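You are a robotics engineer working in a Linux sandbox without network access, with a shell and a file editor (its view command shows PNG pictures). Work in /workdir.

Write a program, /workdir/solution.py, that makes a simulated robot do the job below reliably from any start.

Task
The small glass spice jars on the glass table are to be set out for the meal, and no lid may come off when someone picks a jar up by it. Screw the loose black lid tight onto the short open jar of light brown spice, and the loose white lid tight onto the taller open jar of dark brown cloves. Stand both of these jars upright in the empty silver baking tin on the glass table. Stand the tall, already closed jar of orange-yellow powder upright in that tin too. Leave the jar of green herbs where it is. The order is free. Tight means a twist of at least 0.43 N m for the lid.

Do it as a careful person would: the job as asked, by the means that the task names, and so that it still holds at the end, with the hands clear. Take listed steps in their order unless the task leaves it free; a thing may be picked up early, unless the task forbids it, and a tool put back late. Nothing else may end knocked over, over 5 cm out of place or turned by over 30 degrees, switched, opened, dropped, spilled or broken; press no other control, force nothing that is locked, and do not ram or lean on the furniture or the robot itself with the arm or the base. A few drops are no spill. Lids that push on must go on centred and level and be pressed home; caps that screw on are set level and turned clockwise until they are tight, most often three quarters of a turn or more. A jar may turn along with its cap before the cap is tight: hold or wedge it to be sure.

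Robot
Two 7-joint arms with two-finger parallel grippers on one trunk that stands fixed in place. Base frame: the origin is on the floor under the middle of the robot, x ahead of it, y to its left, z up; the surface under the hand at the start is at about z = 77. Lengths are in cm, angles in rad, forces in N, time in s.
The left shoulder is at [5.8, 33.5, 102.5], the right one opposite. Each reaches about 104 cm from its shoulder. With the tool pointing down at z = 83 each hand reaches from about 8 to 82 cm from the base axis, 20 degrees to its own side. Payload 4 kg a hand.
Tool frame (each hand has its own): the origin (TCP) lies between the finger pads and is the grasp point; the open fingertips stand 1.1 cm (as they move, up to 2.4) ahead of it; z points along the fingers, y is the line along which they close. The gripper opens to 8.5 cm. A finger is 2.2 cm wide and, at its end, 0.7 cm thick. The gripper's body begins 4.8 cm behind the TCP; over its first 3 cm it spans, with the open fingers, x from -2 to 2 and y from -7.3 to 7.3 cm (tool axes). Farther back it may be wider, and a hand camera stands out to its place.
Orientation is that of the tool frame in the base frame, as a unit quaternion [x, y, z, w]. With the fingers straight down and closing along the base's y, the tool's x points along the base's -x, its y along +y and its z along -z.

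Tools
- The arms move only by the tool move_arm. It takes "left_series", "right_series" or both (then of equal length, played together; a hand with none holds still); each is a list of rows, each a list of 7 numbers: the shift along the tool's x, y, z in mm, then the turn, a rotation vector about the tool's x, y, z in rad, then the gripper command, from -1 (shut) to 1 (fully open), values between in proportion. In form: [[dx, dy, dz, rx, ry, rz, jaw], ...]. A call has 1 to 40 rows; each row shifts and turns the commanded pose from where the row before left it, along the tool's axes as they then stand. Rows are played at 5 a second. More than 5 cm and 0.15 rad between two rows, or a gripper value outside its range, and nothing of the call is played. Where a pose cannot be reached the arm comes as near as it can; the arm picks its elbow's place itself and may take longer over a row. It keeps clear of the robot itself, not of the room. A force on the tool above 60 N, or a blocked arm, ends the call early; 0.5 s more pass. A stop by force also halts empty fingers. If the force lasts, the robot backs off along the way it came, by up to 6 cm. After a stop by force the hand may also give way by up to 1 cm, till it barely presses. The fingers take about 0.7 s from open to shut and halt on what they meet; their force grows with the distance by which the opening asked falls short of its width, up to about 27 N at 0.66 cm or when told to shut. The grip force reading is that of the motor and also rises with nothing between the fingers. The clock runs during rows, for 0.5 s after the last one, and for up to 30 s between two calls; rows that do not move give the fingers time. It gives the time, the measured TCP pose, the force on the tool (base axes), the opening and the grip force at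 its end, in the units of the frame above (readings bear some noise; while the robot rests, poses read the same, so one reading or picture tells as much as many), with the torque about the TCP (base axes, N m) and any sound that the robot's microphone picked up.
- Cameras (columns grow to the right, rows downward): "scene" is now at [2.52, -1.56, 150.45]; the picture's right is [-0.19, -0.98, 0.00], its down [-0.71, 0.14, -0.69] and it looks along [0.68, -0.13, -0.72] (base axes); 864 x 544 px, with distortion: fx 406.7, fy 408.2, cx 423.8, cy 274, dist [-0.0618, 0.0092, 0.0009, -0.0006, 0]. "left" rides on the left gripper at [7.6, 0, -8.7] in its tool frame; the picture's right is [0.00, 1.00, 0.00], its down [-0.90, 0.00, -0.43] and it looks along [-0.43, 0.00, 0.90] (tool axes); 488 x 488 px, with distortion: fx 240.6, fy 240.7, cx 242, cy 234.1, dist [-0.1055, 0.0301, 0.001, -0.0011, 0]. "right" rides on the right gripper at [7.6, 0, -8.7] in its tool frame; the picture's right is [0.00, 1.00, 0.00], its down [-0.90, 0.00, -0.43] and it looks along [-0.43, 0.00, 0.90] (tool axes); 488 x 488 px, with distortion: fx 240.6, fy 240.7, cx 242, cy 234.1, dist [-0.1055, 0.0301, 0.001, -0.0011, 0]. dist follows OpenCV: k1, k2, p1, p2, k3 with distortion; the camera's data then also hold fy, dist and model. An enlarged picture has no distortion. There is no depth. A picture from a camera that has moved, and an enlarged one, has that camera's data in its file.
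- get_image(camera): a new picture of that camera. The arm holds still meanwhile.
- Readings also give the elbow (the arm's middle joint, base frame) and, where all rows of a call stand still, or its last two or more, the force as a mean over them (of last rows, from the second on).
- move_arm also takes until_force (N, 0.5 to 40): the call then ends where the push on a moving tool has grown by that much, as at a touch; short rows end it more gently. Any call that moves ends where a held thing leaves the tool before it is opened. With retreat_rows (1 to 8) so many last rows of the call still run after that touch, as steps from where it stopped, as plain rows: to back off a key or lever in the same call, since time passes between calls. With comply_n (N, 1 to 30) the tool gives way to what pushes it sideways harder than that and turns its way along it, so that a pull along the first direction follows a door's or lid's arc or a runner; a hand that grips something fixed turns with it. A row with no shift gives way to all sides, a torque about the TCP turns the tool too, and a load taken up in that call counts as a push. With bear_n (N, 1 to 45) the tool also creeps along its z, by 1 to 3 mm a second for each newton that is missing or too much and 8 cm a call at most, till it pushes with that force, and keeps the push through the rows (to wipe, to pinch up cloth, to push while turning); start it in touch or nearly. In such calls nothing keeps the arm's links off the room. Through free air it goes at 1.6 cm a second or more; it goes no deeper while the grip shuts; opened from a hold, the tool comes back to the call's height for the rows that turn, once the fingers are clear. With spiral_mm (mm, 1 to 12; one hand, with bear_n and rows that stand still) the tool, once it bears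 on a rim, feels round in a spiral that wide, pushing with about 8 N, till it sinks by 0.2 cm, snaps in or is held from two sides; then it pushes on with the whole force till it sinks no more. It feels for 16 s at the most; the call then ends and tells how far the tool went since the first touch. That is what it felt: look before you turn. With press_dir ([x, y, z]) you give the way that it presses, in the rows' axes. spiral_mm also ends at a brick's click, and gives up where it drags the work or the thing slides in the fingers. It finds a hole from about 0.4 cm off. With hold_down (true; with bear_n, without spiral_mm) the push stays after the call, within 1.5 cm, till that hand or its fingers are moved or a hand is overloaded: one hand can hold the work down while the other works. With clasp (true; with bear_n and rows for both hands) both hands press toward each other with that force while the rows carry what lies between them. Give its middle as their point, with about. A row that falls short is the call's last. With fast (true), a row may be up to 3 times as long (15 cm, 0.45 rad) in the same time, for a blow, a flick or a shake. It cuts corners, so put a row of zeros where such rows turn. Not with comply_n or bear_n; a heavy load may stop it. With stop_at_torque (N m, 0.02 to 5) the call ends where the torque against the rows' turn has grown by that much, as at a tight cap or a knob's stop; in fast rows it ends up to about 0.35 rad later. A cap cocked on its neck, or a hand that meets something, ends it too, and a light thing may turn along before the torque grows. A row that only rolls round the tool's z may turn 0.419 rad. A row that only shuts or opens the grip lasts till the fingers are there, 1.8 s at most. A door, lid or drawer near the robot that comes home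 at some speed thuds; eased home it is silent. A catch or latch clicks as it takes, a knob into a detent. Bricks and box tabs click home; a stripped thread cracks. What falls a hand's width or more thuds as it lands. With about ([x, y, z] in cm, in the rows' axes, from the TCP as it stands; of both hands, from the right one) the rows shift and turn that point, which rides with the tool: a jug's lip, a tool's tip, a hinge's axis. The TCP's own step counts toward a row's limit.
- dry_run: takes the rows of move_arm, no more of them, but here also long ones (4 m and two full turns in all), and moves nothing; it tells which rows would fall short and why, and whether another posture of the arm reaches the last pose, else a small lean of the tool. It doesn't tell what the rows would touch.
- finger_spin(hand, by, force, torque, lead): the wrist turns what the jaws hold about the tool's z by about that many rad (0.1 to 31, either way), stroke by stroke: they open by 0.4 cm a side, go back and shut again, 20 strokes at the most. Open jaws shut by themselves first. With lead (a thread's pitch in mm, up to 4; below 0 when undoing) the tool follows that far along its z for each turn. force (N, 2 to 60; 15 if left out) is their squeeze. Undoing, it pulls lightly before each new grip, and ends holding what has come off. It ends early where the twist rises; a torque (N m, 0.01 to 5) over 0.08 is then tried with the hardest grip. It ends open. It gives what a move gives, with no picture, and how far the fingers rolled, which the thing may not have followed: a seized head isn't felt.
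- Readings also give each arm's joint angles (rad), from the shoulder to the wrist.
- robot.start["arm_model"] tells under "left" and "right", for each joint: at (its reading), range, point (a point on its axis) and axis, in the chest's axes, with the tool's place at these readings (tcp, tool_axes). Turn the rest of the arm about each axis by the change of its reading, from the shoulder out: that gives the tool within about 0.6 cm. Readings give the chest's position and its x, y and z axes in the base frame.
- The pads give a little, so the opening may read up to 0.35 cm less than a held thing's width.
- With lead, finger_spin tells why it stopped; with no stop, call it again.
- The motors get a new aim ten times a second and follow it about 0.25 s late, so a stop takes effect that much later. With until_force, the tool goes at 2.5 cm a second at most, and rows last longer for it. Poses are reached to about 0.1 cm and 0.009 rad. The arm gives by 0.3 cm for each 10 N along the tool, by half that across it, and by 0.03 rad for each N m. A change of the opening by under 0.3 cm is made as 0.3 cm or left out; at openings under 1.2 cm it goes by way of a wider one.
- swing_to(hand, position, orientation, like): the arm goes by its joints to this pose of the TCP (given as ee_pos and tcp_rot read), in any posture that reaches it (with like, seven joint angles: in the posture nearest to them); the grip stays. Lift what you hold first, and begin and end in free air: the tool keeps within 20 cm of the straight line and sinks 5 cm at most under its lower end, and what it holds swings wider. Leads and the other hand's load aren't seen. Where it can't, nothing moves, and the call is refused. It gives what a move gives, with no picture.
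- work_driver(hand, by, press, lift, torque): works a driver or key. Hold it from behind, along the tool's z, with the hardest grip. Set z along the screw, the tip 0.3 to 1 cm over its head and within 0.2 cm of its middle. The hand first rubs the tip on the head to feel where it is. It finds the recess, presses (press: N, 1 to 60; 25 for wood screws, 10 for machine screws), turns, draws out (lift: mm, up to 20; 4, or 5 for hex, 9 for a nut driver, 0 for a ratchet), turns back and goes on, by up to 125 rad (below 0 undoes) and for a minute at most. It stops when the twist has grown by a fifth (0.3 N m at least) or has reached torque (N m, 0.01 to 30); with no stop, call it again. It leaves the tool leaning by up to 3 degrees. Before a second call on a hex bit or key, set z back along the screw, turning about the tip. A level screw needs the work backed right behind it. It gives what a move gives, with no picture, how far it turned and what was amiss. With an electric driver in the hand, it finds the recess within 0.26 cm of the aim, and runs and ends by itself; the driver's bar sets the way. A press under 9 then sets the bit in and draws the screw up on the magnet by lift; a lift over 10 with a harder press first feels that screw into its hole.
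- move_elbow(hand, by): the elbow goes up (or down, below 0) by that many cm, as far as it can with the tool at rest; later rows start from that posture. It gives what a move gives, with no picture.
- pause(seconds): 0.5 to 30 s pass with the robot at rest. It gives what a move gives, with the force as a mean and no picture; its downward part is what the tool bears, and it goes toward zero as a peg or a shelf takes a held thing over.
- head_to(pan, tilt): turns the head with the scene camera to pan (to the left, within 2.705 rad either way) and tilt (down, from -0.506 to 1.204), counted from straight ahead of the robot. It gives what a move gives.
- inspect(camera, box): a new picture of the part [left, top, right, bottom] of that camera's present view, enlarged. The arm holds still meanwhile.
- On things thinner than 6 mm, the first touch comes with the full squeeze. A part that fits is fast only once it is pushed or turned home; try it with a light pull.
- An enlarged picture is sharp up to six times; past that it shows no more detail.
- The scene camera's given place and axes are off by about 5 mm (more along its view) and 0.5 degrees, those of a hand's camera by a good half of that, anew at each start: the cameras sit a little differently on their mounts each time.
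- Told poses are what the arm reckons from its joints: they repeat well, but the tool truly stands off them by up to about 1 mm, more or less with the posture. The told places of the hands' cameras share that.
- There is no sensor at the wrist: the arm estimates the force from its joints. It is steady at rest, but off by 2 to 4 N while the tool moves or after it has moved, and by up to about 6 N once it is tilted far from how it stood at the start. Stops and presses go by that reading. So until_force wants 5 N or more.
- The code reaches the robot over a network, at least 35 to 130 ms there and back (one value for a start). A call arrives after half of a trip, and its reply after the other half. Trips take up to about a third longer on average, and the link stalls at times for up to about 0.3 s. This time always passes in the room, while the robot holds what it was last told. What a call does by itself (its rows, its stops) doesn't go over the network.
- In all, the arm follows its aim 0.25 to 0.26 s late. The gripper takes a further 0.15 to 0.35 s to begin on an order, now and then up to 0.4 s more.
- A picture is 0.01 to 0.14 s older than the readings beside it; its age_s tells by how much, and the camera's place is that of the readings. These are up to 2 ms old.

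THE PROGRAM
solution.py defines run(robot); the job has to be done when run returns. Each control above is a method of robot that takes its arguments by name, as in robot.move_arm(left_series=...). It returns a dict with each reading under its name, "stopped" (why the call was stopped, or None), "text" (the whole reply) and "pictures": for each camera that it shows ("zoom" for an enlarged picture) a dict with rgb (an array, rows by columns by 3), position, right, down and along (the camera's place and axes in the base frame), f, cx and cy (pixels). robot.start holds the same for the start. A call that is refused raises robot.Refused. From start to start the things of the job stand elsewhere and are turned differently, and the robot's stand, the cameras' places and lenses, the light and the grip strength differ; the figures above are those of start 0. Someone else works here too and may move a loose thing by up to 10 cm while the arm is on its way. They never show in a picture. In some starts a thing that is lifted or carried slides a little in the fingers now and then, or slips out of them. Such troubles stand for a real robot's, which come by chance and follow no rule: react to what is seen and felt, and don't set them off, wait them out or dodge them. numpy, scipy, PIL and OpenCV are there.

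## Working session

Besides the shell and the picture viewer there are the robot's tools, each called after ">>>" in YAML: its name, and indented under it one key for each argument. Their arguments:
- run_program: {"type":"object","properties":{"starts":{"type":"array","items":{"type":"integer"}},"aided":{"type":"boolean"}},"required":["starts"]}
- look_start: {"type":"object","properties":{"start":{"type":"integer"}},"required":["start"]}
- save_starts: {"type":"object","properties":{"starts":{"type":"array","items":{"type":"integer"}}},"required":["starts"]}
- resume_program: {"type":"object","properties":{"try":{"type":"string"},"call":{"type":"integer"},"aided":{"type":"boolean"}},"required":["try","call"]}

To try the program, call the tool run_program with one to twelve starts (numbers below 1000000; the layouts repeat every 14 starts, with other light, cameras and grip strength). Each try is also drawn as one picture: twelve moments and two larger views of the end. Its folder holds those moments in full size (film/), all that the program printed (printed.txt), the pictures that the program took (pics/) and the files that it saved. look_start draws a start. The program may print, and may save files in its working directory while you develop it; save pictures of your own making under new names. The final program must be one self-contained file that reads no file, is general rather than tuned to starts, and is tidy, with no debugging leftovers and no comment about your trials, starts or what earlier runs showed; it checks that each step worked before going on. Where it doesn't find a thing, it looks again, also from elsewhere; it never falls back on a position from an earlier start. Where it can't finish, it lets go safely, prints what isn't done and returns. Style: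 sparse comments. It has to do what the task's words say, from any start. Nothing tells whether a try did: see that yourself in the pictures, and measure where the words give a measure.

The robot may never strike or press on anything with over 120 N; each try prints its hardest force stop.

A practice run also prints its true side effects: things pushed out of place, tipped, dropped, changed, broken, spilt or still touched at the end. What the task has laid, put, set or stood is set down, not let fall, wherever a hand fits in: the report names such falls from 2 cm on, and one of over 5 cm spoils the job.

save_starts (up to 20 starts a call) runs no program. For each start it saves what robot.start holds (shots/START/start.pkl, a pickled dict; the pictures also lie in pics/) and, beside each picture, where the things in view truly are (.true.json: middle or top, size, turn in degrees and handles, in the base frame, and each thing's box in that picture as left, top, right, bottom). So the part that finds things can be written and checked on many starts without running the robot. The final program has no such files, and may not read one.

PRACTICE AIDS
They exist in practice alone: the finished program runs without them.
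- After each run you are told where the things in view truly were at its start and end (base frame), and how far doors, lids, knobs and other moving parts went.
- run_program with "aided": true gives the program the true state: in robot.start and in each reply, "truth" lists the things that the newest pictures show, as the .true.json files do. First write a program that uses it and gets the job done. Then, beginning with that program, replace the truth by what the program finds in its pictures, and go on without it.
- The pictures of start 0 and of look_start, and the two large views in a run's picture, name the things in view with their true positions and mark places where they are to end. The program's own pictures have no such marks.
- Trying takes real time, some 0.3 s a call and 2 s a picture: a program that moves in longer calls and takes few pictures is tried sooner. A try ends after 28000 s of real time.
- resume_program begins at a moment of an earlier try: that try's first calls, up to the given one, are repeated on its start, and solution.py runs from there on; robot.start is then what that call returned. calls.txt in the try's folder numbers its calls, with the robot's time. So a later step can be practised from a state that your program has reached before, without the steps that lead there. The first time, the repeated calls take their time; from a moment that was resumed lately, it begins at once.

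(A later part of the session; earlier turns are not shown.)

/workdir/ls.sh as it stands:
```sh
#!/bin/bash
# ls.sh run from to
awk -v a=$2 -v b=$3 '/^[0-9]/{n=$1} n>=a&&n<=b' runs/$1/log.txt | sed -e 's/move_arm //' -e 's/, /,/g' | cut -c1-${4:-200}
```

>>> run_program:
  starts: [9,13]
  aided: true

```text
start 9: the program ran to its end; ended at 518 s after 276 calls; force stops 0; side effects: none; picture: runs/012_start9/film.png
truly, at the start (base frame, cm): cumin jar middle [67.2, -7.4, 80.4], turned -128.0 degrees; baking tin middle [74.2, 10.6, 78.5], turned 135.0 degrees; cloves jar middle [48.8, 9.6, 81.6], turned 28.0 degrees; turmeric jar middle [57.3, -1.3, 82.6], turned 51.0 degrees; lid middle [43.8, -1.4, 77.6], turned 135.0 degrees; lid middle [63.6, -21.2, 77.6], turned 135.0 degrees
truly, at the end (base frame, cm): cumin jar middle [71.1, 7.6, 80.8], turned -115.0 degrees; baking tin middle [74.2, 10.6, 78.5], turned 135.0 degrees; cloves jar middle [79.7, 4.7, 82.0], turned 28.0 degrees; turmeric jar middle [68.2, 15.6, 83.0], turned 69.0 degrees; lid middle [71.1, 7.6, 83.9], turned 53.0 degrees; lid middle [79.7, 4.7, 86.3], turned 24.0 degrees
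The white lid is tightened to 0.76 N m.
The black lid is tightened to 1.00 N m.

start 13: the program ran to its end; ended at 522 s after 275 calls; force stops 0; side effects: none; picture: runs/012_start13/film.png
truly, at the start (base frame, cm): cumin jar middle [82.2, -14.1, 80.4], turned 139.0 degrees; baking tin middle [81.3, 10.6, 78.5], turned 135.0 degrees; cloves jar middle [65.1, 5.2, 81.6], turned 123.0 degrees; turmeric jar middle [67.0, -9.8, 82.6], turned -92.0 degrees; lid middle [50.9, -1.4, 77.6], turned 135.0 degrees; lid middle [70.7, -21.2, 77.6], turned 135.0 degrees
truly, at the end (base frame, cm): cumin jar middle [78.3, 8.0, 80.8], turned 151.0 degrees; baking tin middle [81.3, 10.6, 78.5], turned 135.0 degrees; cloves jar middle [85.3, 3.5, 82.0], turned 108.0 degrees; turmeric jar middle [75.8, 16.4, 83.0], turned -70.0 degrees; lid middle [78.3, 8.0, 83.9], turned 24.0 degrees; lid middle [85.3, 3.5, 86.3], turned -1.0 degrees
The white lid is tightened to 0.76 N m.
The black lid is tightened to 0.93 N m.
```

```bash
cd /workdir && ./ls.sh 012_start9 0 110 170
```

```text
1 [survey>move_together] t3.6 l p[57.0,28.99,109.99] az-89.8 ln35.0 F[-1.7,-2.1,-2.9] Tz0.12/0.24 g8.52/0.0 t3.6 r p[58.02,-28.02,109.95] az89.9 ln31.9 F[2.9,-0.1,0.9] Tz
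    TRUTH cumin[67.2,-7.4,80.4]T0 bakin[74.2,10.6,78.5]T0 clove[48.8,9.6,81.6]T0 turme[57.3,-1.3,82.6]T0 lid[63.6,-21.2,77.6]T0 lid[43.8,-1.4,77.6]T0
2 get_image [survey>look] 
3 get_image [survey>look] 
4 head_to [survey>overview] 
5 get_image [survey>overview] 
6 inspect [survey>overview] 
    search_tin  (Tin(xy=array([74.,10.]),yaw=np.float64(2.356194490192345)),0.5922061800956726)
    search jar of orange-yellow powder (array([57.12,-1.66]),0.9558542569478353)
    search jar of cloves (array([48.58, 9.26]),0.9392393430074056)
    search jar of herbs (array([90.16,-8.94]),0.9244953791300455)
    search jar of light brown spice (array([66.92,-7.82]),0.8610085646311442)
    search white lid (array([43.54,-1.66]),0.9889557361602783)
    search black lid (array([ 63.28,-21.4 ]),0.9091989199320475)
7 [stow>transfer>make_way_for>park>move] t12.3 r p[41.97,-42.02,108.01] az60.1 ln0.6 F[-0.7,-0.2,0.3] Tz0.09/0.17 g8.52/0.1 
8 dry_run [stow>transfer>can_follow] every row is in reach
9 [stow>transfer>travel>move] t15.2 l p[56.98,-1.73,96.46] az-34.6 ln0.1 F[-0.9,-1.8,0.3] Tz0.06/0.1 g8.52/0.1 
    TRUTH orega[90.5,-8.5,81.1]T0
10 get_image [stow>transfer>spot>look] 
    search jar of orange-yellow powder (array([57.32,-1.32]),1.145137083530426)
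    pinpoint jar of orange-yellow powder [57.35 -1.4 ]
    search jar of cloves (array([58.44, 9.6 ]),0.25767284631729126)
    search jar of herbs (array([88.68,-9.16]),0.2)
    search jar of light brown spice (array([67.26,-7.62]),1.1080855846405029)
11 [stow>transfer>take>set_gap] t16.6 l p[56.98,-1.66,96.46] az-34.6 ln0.1 F[-0.7,-1.9,0.9] Tz-0.07/0.09 g8.04/0.1 
12 [stow>transfer>take>move] t19.6 l p[57.14,-1.41,91.4] az-34.6 ln0.2 F[-2.2,-0.5,0.4] Tz0.03/0.09 g8.04/0.1 until_force=9.0
13 get_image [stow>transfer>take>spot>look] 
    search jar of orange-yellow powder (array([57.27,-1.48]),1.1783018827438354)
    pinpoint jar of orange-yellow powder [57.29 -1.43]
    search jar of cloves (array([53.26, 4.56]),0.27244678139686584)
    search jar of herbs (array([88.68,-9.16]),0.2)
    search jar of light brown spice (array([67.26,-7.62]),1.0596833944320678)
14 [stow>transfer>take>move] t23.3 l p[57.16,-1.46,85.13] az-34.6 ln0.1 F[-0.4,-0.8,0.3] Tz0.08/0.09 g8.04/0.0 until_force=9.0
15 [stow>transfer>take>grip>set_gap] t25.3 l p[57.14,-1.41,85.18] az-34.6 ln0.1 F[-1.1,-0.7,0.6] Tz0.06/0.09 g5.16/31.5 
16 [stow>transfer>carry>move] t27.2 l p[57.14,-1.38,89.35] az-34.6 ln0.1 F[0.0,-0.4,-3.7] Tz0.06/0.09 g5.16/31.1 
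    TRUTH turme[57.2,-1.4,86.8]T0inl[ 0.07 -0.02  2.55]
17 [stow>transfer>carry>move] t32.2 l p[68.17,15.64,89.27] az-16.1 ln0.5 F[0.2,-0.7,-3.0] Tz0.02/0.11 g5.16/31.3 
    TRUTH turme[68.2,15.6,86.7]T0inl[0.06 0.03 2.57]
18 [stow>transfer>leave>touch] t36.1 l p[68.21,15.63,85.58] az-16.1 ln0.2 F[-0.3,-0.7,-2.5] Tz0.0/0.11 g5.16/31.4 until_force=6.0 || stopped in row 16 (left hand): the fo
    TRUTH turme[68.3,15.6,83.0]T0inl[0.11 0.   2.58]
19 [stow>transfer>leave>set_gap] t37.5 l p[68.1,15.62,85.6] az-16.1 ln0.2 F[0.0,-0.4,-0.8] Tz0.07/0.11 g8.0/0.2 
20 [stow>transfer>leave>move] t39.5 l p[68.3,15.64,96.61] az-16.1 ln0.1 F[-1.5,0.0,-0.2] Tz0.07/0.12 g8.0/0.0 
21 get_image [stow>transfer>leave>spot>look] 
    search jar of orange-yellow powder (array([68.26,15.58]),1.1593431949615478)
    pinpoint jar of orange-yellow powder [68.22 15.59]
    search jar of cloves (array([55.78,15.9 ]),0.2658348083496094)
    search jar of herbs (array([88.68,-9.16]),0.2)
    search jar of light brown spice (array([67.26,-7.34]),0.7913503766059875)
22 [survey>move_together] t43.0 l p[56.91,28.97,110.05] az-90.1 ln34.9 F[-0.4,-3.0,-0.9] Tz0.0/0.02 g8.0/0.1 t43.0 r p[57.96,-27.99,110.13] az90.0 ln32.4 F[1.2,-0.5,1.8] 
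23 get_image [survey>look] 
24 get_image [survey>look] 
25 head_to [survey>overview] 
26 get_image [survey>overview] 
27 inspect [survey>overview] 
    search_tin  (Tin(xy=array([74.,10.]),yaw=np.float64(2.356194490192345)),0.5795016753673554)
    search jar of orange-yellow powder (array([68.04,15.28]),1.1619059562683105)
    search jar of cloves (array([48.58, 9.26]),1.132220776875814)
    search jar of herbs (array([90.16,-8.8 ]),1.1241716861724853)
    search jar of light brown spice (array([66.92,-7.68]),1.0595543702443442)
    search white lid (array([43.68,-1.66]),1.1883186022440593)
    search black lid (array([ 63.28,-21.4 ]),1.1140117963155112)
28 [close>centre_on>travel>make_way_for>park>move] t51.2 r p[42.01,-42.07,108.1] az60.3 ln0.3 F[1.1,0.2,0.4] Tz0.04/0.21 g8.52/0.0 
29 [close>centre_on>travel>move] t53.6 l p[48.62,9.24,96.43] az-109.8 ln0.3 F[-1.2,-1.6,-1.3] Tz-0.03/0.16 g8.0/0.2 
30 get_image [close>centre_on>spot>look] 
    search jar of orange-yellow powder (array([59.74, 7.11]),0.4253804683685303)
    search jar of cloves (array([48.5, 9.6]),1.1519731402397155)
    pinpoint jar of cloves [48.55  9.56]
    search jar of herbs (array([88.68,-9.16]),0.2)
    search jar of light brown spice (array([59.7 ,-5.66]),0.34336555004119873)
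31 [close>centre_on>travel>move] t59.6 l p[48.66,9.18,96.49] az70.0 ln0.3 F[1.0,0.1,-0.8] Tz0.11/0.17 g8.0/0.1 
32 get_image [close>centre_on>spot>look] 
    search jar of orange-yellow powder (array([59.32,14.39]),0.4618350565433502)
    search jar of cloves (array([48.78, 9.74]),1.1572574496269226)
    pinpoint jar of cloves [48.82  9.78]
    search jar of herbs (array([88.68,-9.16]),0.2)
    search jar of light brown spice (array([67.26,-7.34]),1.164069128036499)
33 [close>fetch_lid>centre_on>travel>move] t68.4 l p[43.73,-1.58,96.56] az140.1 ln0.4 F[-0.3,-0.5,0.0] Tz0.03/0.19 g8.0/0.1 
34 [close>fetch_lid>centre_on>travel>move] t69.3 l p[43.61,-1.62,96.47] az137.4 ln0.4 F[0.2,0.3,0.7] Tz0.03/0.19 g8.0/0.1 
35 get_image [close>fetch_lid>centre_on>spot>look] 
    search jar of orange-yellow powder (array([62.12, 9.35]),0.36728814244270325)
    search jar of cloves (array([48.75, 9.87]),1.1479193091392517)
    search jar of herbs (array([88.68,-9.16]),0.2)
    search jar of light brown spice (array([65.44,-8.04]),0.2)
    search white lid (array([43.6 ,-1.18]),1.1857810139656066)
    pinpoint white lid [43.61 -1.13]
36 [close>fetch_lid>centre_on>travel>move] t75.3 l p[43.62,-1.7,96.55] az-42.9 ln0.2 F[-0.3,-0.1,-0.7] Tz0.08/0.17 g8.0/0.1 
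37 get_image [close>fetch_lid>centre_on>spot>look] 
    search jar of orange-yellow powder (array([66.74,15.37]),0.2)
    search jar of cloves (array([48.75, 9.59]),1.149336290359497)
    search jar of herbs (array([88.68,-9.16]),0.2)
    search jar of light brown spice (array([55.92,-9.3 ]),0.44324538111686707)
    search white lid (array([43.74,-1.46]),1.183613669872284)
    pinpoint white lid [43.81 -1.52]
38 [close>fetch_lid>take>set_gap] t76.8 l p[43.61,-1.63,96.5] az-42.8 ln0.2 F[-0.2,0.0,-0.5] Tz0.03/0.16 g7.0/0.1 
39 [close>fetch_lid>take>move] t83.8 l p[43.81,-1.48,81.41] az-42.8 ln0.2 F[0.6,-1.1,0.1] Tz0.06/0.17 g7.0/0.1 until_force=9.0
40 get_image [close>fetch_lid>take>spot>look] 
    search jar of orange-yellow powder (array([66.74,15.37]),0.2)
    search jar of cloves (array([47.21, 9.45]),0.2)
    search jar of herbs (array([88.68,-9.16]),0.2)
    search jar of light brown spice (array([65.44,-8.04]),0.2)
    search white lid (array([43.77,-1.41]),1.1833629131317138)
    pinpoint white lid [43.73 -1.43]
41 [close>fetch_lid>take>settle] t84.9 l p[43.73,-1.37,81.44] az-42.8 ln0.2 F[0.5,-0.8,-0.6] Tz0.02/0.17 g7.0/0.1 
42 [close>fetch_lid>take>move] t86.9 l p[43.79,-1.38,79.46] az-42.8 ln0.2 F[0.5,-0.4,0.5] Tz0.23/0.16 g7.0/0.1 until_force=9.0
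43 [close>fetch_lid>take>grip>set_gap] t88.8 l p[43.77,-1.4,79.43] az-42.8 ln0.2 F[0.3,-0.2,0.4] Tz0.19/0.16 g4.36/31.4 
44 [close>fetch_lid>carry>move] t91.6 l p[43.77,-1.3,88.07] az-42.8 ln0.2 F[-0.4,0.0,-1.2] Tz-0.02/0.16 g4.36/31.6 
    TRUTH lid[43.8,-1.3,86.3]T0inl[ 0.02 -0.02  1.77]
45 [close>fetch_lid>carry>move] t100.3 l p[50.68,15.32,90.47] az70.4 ln0.3 F[-0.4,-0.4,-0.9] Tz-0.01/0.15 g4.36/30.9 
    TRUTH lid[50.7,15.4,89.4]T0inl[ 0.08 -0.    1.07]
46 [close>hold>set_gap] t101.1 r p[42.04,-42.04,108.11] az60.4 ln0.4 F[0.5,-0.2,1.0] Tz-0.01/0.16 g8.52/0.0 
47 [close>hold>move] t106.2 r p[43.94,-3.15,93.77] az70.2 ln75.9 F[2.2,0.3,2.1] Tz-0.07/0.08 g8.52/0.0 
48 [close>hold>move] t107.6 r p[45.95,2.5,89.76] az70.2 ln75.9 F[3.6,0.1,2.2] Tz0.17/0.43 g8.52/0.0 
49 get_image [close>hold>spot>look] 
    search jar of orange-yellow powder (array([67.3 ,15.23]),1.1650054574012756)
    search jar of cloves (array([48.47, 9.59]),1.0989935517311096)
    pinpoint jar of cloves [48.5  9.6]
    search jar of herbs (array([88.68,-9.16]),0.2)
    search jar of light brown spice (array([65.44,-8.04]),0.2)
50 [close>hold>move] t109.8 r p[45.95,2.41,81.72] az70.2 ln75.9 F[1.4,-0.2,2.4] Tz0.17/0.0 g8.52/0.0 
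51 [close>hold>move] t113.3 r p[47.95,7.88,80.27] az70.2 ln75.9 F[2.2,0.2,1.8] Tz0.17/0.3 g8.52/0.1 until_force=9.0
52 [close>hold>settle] t114.2 r p[48.04,7.96,80.29] az70.3 ln75.9 F[1.7,-0.7,2.0] Tz0.18/0.27 g8.52/0.1 
53 [close>hold>move] t115.6 r p[48.32,8.94,80.09] az70.3 ln75.9 F[2.0,0.1,1.3] Tz0.18/0.37 g8.52/0.1 
54 [close>hold>grip>set_gap] t117.7 r p[48.35,8.91,80.11] az70.3 ln75.9 F[2.1,-0.1,4.2] Tz0.18/0.39 g5.04/31.6 
55 [close>seat>move] t119.8 l p[48.28,10.69,90.44] az110.0 ln0.1 F[-0.5,-0.6,-1.8] Tz0.03/0.39 g4.36/31.3 
    TRUTH lid[48.2,10.8,89.3]T0inl[ 0.13 -0.04  1.14]
56 [close>seat>land>move] t121.0 l p[48.29,10.69,89.63] az110.0 ln0.1 F[-0.8,0.2,-0.8] Tz0.12/0.39 g4.36/30.6 
    TRUTH lid[48.3,10.8,88.5]T0inl[0.1  0.05 1.13]
57 [close>seat>land>touch] t123.5 l p[48.31,10.7,87.98] az110.0 ln0.1 F[-1.3,1.1,-1.1] Tz0.11/0.37 g4.36/30.5 until_force=6.0 || stopped in row 9 (left hand): the force o
    TRUTH lid[48.3,10.8,86.8]T0inl[0.1  0.03 1.18]
58 [close>seat>move] t124.9 l p[48.29,10.67,88.98] az110.0 ln0.1 F[-0.3,2.3,-2.6] Tz-0.01/0.41 g4.36/30.8 
    TRUTH lid[48.3,10.8,87.9]T0inl[0.12 0.06 1.08]
59 [close>seat>land>move] t126.2 l p[48.77,9.63,89.58] az110.0 ln0.1 F[0.3,1.4,-1.9] Tz0.08/0.38 g4.36/31.1 
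    TRUTH lid[48.7,9.7,88.5]T0inl[ 0.09 -0.04  1.08]
60 [close>seat>land>settle] t127.0 l p[48.59,9.67,89.62] az110.0 ln0.1 F[0.2,1.4,-1.7] Tz0.07/0.41 g4.36/30.9 
    TRUTH lid[48.5,9.7,88.5]T0inl[ 0.06 -0.07  1.12]
61 [close>seat>land>touch] t129.3 l p[48.63,9.68,87.98] az110.0 ln0.1 F[-0.4,0.0,0.5] Tz0.01/0.34 g4.36/31.3 until_force=6.0 || stopped in row 8 (left hand): the force on
    TRUTH lid[48.6,9.8,86.8]T0inl[0.12 0.01 1.18]
62 [close>seat] t131.7 l p[48.71,9.63,87.32] az110.2 ln0.2 F[0.2,-0.6,-0.2] Tz0.1/0.43 g4.36/31.0 bear_n=10.0 spiral_mm=6.0 || the left tool went since the first touch: [
    TRUTH lid[48.7,9.7,86.2]T0inl[0.07 0.02 1.12]
63 [close>run_down>regrip>set_gap] t133.1 l p[48.71,9.63,87.33] az110.2 ln0.2 F[0.3,-0.6,-0.5] Tz0.1/0.45 g5.8/0.1 
64 [close>run_down>regrip>move] t133.9 l p[48.7,9.65,87.78] az110.2 ln0.4 F[0.0,0.0,-0.5] Tz-0.14/0.45 g5.8/0.0 
65 [close>run_down>regrip>grip>set_gap] t135.9 l p[48.71,9.64,87.85] az110.2 ln0.2 F[0.0,0.1,2.1] Tz0.0/0.44 g4.36/32.1 
66 [close>run_down] t138.9 l p[48.67,9.66,87.77] az30.1 ln0.1 F[-0.8,2.0,6.0] Tz0.0/0.26 g4.36/32.0 bear_n=7.0 stop_at_torque=0.45
67 [close>run_down>regrip>set_gap] t140.6 l p[48.65,9.67,87.76] az30.1 ln0.1 F[0.1,1.5,-0.5] Tz0.01/0.33 g5.84/0.0 
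68 [close>run_down>regrip>move] t143.6 l p[48.78,9.68,87.44] az110.1 ln0.1 F[-0.7,-0.1,-1.0] Tz-0.05/0.34 g5.84/0.0 
69 [close>run_down>regrip>settle] t144.4 l p[48.65,9.66,87.75] az110.0 ln0.2 F[-0.2,-0.1,-0.9] Tz-0.02/0.35 g5.84/0.0 
70 [close>run_down>regrip>grip>set_gap] t146.2 l p[48.69,9.66,87.75] az110.0 ln0.1 F[0.0,0.0,-1.2] Tz-0.04/0.3 g4.32/31.8 
71 [close>run_down] t149.2 l p[48.71,9.68,87.66] az30.2 ln0.2 F[0.4,1.1,5.3] Tz-0.01/0.38 g4.32/31.6 bear_n=7.0 stop_at_torque=0.45
    TRUTH lid[48.7,9.7,86.0]T0inl[ 0.   -0.03  1.66]inr[ 5.94  0.04 -0.58]
72 [close>run_down>regrip>set_gap] t150.9 l p[48.7,9.69,87.66] az30.1 ln0.2 F[0.6,0.8,-1.8] Tz-0.1/0.38 g5.84/0.2 
73 [close>run_down>regrip>move] t153.9 l p[48.66,9.69,87.28] az110.0 ln0.3 F[0.7,0.2,-0.9] Tz-0.05/0.37 g5.84/0.0 
74 [close>run_down>regrip>settle] t154.8 l p[48.7,9.61,87.67] az109.8 ln0.3 F[-0.3,0.3,-1.4] Tz0.04/0.38 g5.84/0.1 
75 [close>run_down>regrip>settle] t155.6 l p[48.69,9.72,87.73] az110.0 ln0.3 F[-0.4,-0.4,-1.0] Tz0.09/0.37 g5.84/0.1 
76 [close>run_down>regrip>grip>set_gap] t157.5 l p[48.68,9.69,87.74] az110.0 ln0.3 F[-0.4,-0.5,-1.0] Tz0.06/0.38 g4.36/31.9 
77 [close>run_down] t160.6 l p[48.73,9.68,87.66] az30.3 ln0.1 F[-1.8,0.0,5.8] Tz-0.05/0.37 g4.36/32.1 bear_n=7.0 stop_at_torque=0.45
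78 [close>run_down>regrip>set_gap] t162.4 l p[48.71,9.69,87.66] az30.3 ln0.1 F[-0.4,-0.9,-2.0] Tz-0.04/0.38 g5.84/0.2 
79 [close>run_down>regrip>move] t165.5 l p[48.73,9.65,87.2] az110.4 ln0.4 F[0.2,0.1,-1.7] Tz-0.01/0.39 g5.84/0.1 
80 [close>run_down>regrip>settle] t166.3 l p[48.65,9.71,87.75] az110.2 ln0.2 F[1.3,0.0,-1.6] Tz-0.06/0.39 g5.84/0.0 
81 [close>run_down>regrip>grip>set_gap] t168.0 l p[48.69,9.73,87.76] az110.2 ln0.2 F[1.1,0.4,-1.7] Tz0.08/0.36 g4.36/31.3 
82 [close>run_down] t169.7 l p[48.7,9.68,87.72] az87.1 ln0.3 F[-1.1,0.9,0.8] Tz-0.33/0.68 g4.36/31.4 bear_n=7.0 stop_at_torque=0.45 || stopped in row 5 (left hand): the t
83 [close>tighten>regrip>set_gap] t170.9 l p[48.72,9.71,87.73] az87.9 ln0.3 F[-0.7,0.5,0.2] Tz0.0/0.25 g5.76/0.1 
84 [close>tighten>regrip>move] t172.6 l p[48.75,9.69,87.8] az110.6 ln0.2 F[0.0,0.3,-1.7] Tz0.02/0.24 g5.76/0.1 
85 [close>tighten>regrip>grip>set_gap] t174.3 l p[48.7,9.68,87.81] az110.6 ln0.1 F[0.1,0.3,-1.3] Tz0.05/0.22 g4.36/31.3 
86 pause [close>tighten] t175.4 l p[48.7,9.68,87.81] az110.6 ln0.1 F[0.1,0.3,-1.4] Tz0.06/0.22 g4.36/31.7 t175.4 r p[48.35,8.91,80.11] az69.4 ln76.1 F[2.5,-1.0,2.3] Tz0.0
87 [close>tighten] t176.3 l p[48.72,9.67,87.81] az109.6 ln0.1 F[0.2,0.3,-1.5] Tz0.4/-0.22 g4.36/30.9 
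88 [close>tighten] t177.1 l p[48.74,9.66,87.81] az108.1 ln0.2 F[0.4,-0.8,-1.4] Tz0.62/-0.5 g4.36/31.0 
89 [close>tighten] t178.1 l p[48.75,9.67,87.81] az106.0 ln0.1 F[0.6,-2.7,-1.6] Tz0.72/-0.53 g4.36/31.5 
90 [close>tighten] t178.9 l p[48.75,9.68,87.81] az104.3 ln0.2 F[0.1,-2.5,-2.0] Tz0.8/-0.57 g4.36/31.0 
91 [close>try_pull>touch] t180.5 l p[48.71,9.66,88.03] az103.8 ln0.1 F[0.2,-0.7,-3.5] Tz0.31/-0.08 g4.36/31.8 until_force=7.0 || stopped in row 5 (left hand): the force o
    TRUTH clove[48.7,9.7,81.8]T0inr[ 1.61 -0.01  0.47]
92 [close>try_pull] t181.5 l p[48.72,9.71,87.93] az102.4 ln0.3 F[0.9,-1.4,0.6] Tz0.81/-0.51 g4.36/31.1 
93 [let_go>set_gap] t182.8 l p[48.75,9.7,87.84] az100.9 ln0.4 F[0.1,0.3,-0.4] Tz-0.02/0.19 g7.04/0.0 
94 [let_go] t184.6 l p[48.71,9.69,96.54] az100.9 ln0.3 F[0.5,-0.6,0.4] Tz-0.02/0.34 g7.04/0.1 
95 [let_go>set_gap] t186.0 r p[48.38,8.9,80.37] az68.0 ln76.0 F[2.2,-0.8,0.3] Tz0.0/0.2 g8.52/0.1 
    TRUTH clove[48.7,9.7,81.6]T0
96 [let_go] t187.8 r p[45.8,2.63,82.04] az68.0 ln76.1 F[3.0,-0.8,2.6] Tz0.0/0.32 g8.52/0.1 
97 [let_go] t192.8 r p[40.16,-41.82,108.23] az57.8 ln0.3 F[0.5,0.4,-0.4] Tz0.01/0.12 g8.52/0.0 
98 [survey>move_together] t199.1 l p[57.35,29.01,109.95] az-91.1 ln35.0 F[-1.1,-2.1,-0.7] Tz0.17/0.15 g7.04/0.0 t199.1 r p[56.66,-28.44,110.14] az87.8 ln32.2 F[2.5,-0.4,2
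99 get_image [survey>look] 
100 get_image [survey>look] 
101 head_to [survey>overview] 
102 get_image [survey>overview] 
103 inspect [survey>overview] 
    search_tin  (Tin(xy=array([74. ,10.4]),yaw=np.float64(2.356194490192345)),0.5916638541221619)
    search jar of orange-yellow powder (array([68.04,15.28]),1.1752127329508464)
    search jar of cloves (array([48.3 , 9.68]),0.9516889572143554)
    search jar of herbs (array([90.16,-8.8 ]),1.1244913260142009)
    search jar of light brown spice (array([66.92,-7.68]),1.0491546312967936)
    search black lid (array([ 63.28,-21.26]),1.1230151971181235)
104 [stow>transfer>make_way_for>park>move] t207.2 r p[42.07,-41.99,108.04] az60.1 ln0.0 F[0.9,-0.6,1.2] Tz0.07/0.25 g8.52/0.1 
105 dry_run [stow>transfer>can_follow] every row is in reach
106 [stow>transfer>travel>move] t210.3 l p[48.62,9.61,96.54] az-28.8 ln30.0 F[-1.2,-2.4,-1.3] Tz0.17/0.23 g7.04/0.0 
107 get_image [stow>transfer>spot>look] 
    search jar of orange-yellow powder (array([68.42,15.51]),1.180225145816803)
    search jar of cloves (array([48.61, 9.59]),1.1796906113624572)
    pinpoint jar of cloves [48.65  9.62]
    search jar of herbs (array([88.68,-9.16]),0.2)
    search jar of light brown spice (array([67.26,-7.76]),1.1603139758110046)
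108 [stow>transfer>take>set_gap] t211.7 l p[48.61,9.59,96.55] az-28.8 ln29.9 F[-1.4,-2.4,-1.2] Tz0.17/0.24 g8.04/0.2 
109 [stow>transfer>take>move] t215.3 l p[48.64,9.58,89.84] az-28.8 ln29.9 F[0.0,-0.7,0.1] Tz0.03/0.22 g8.04/0.0 until_force=9.0
110 get_image [stow>transfer>take>spot>look] 
    search jar of orange-yellow powder (array([60.44, 9.21]),0.44425952434539795)
    search jar of cloves (array([48.71, 9.68]),1.1668755531311035)
    pinpoint jar of cloves [48.69  9.65]
    search jar of herbs (array([88.68,-9.16]),0.2)
    search jar of light brown spice (array([66.7 ,-7.48]),0.7818327069282531)
```

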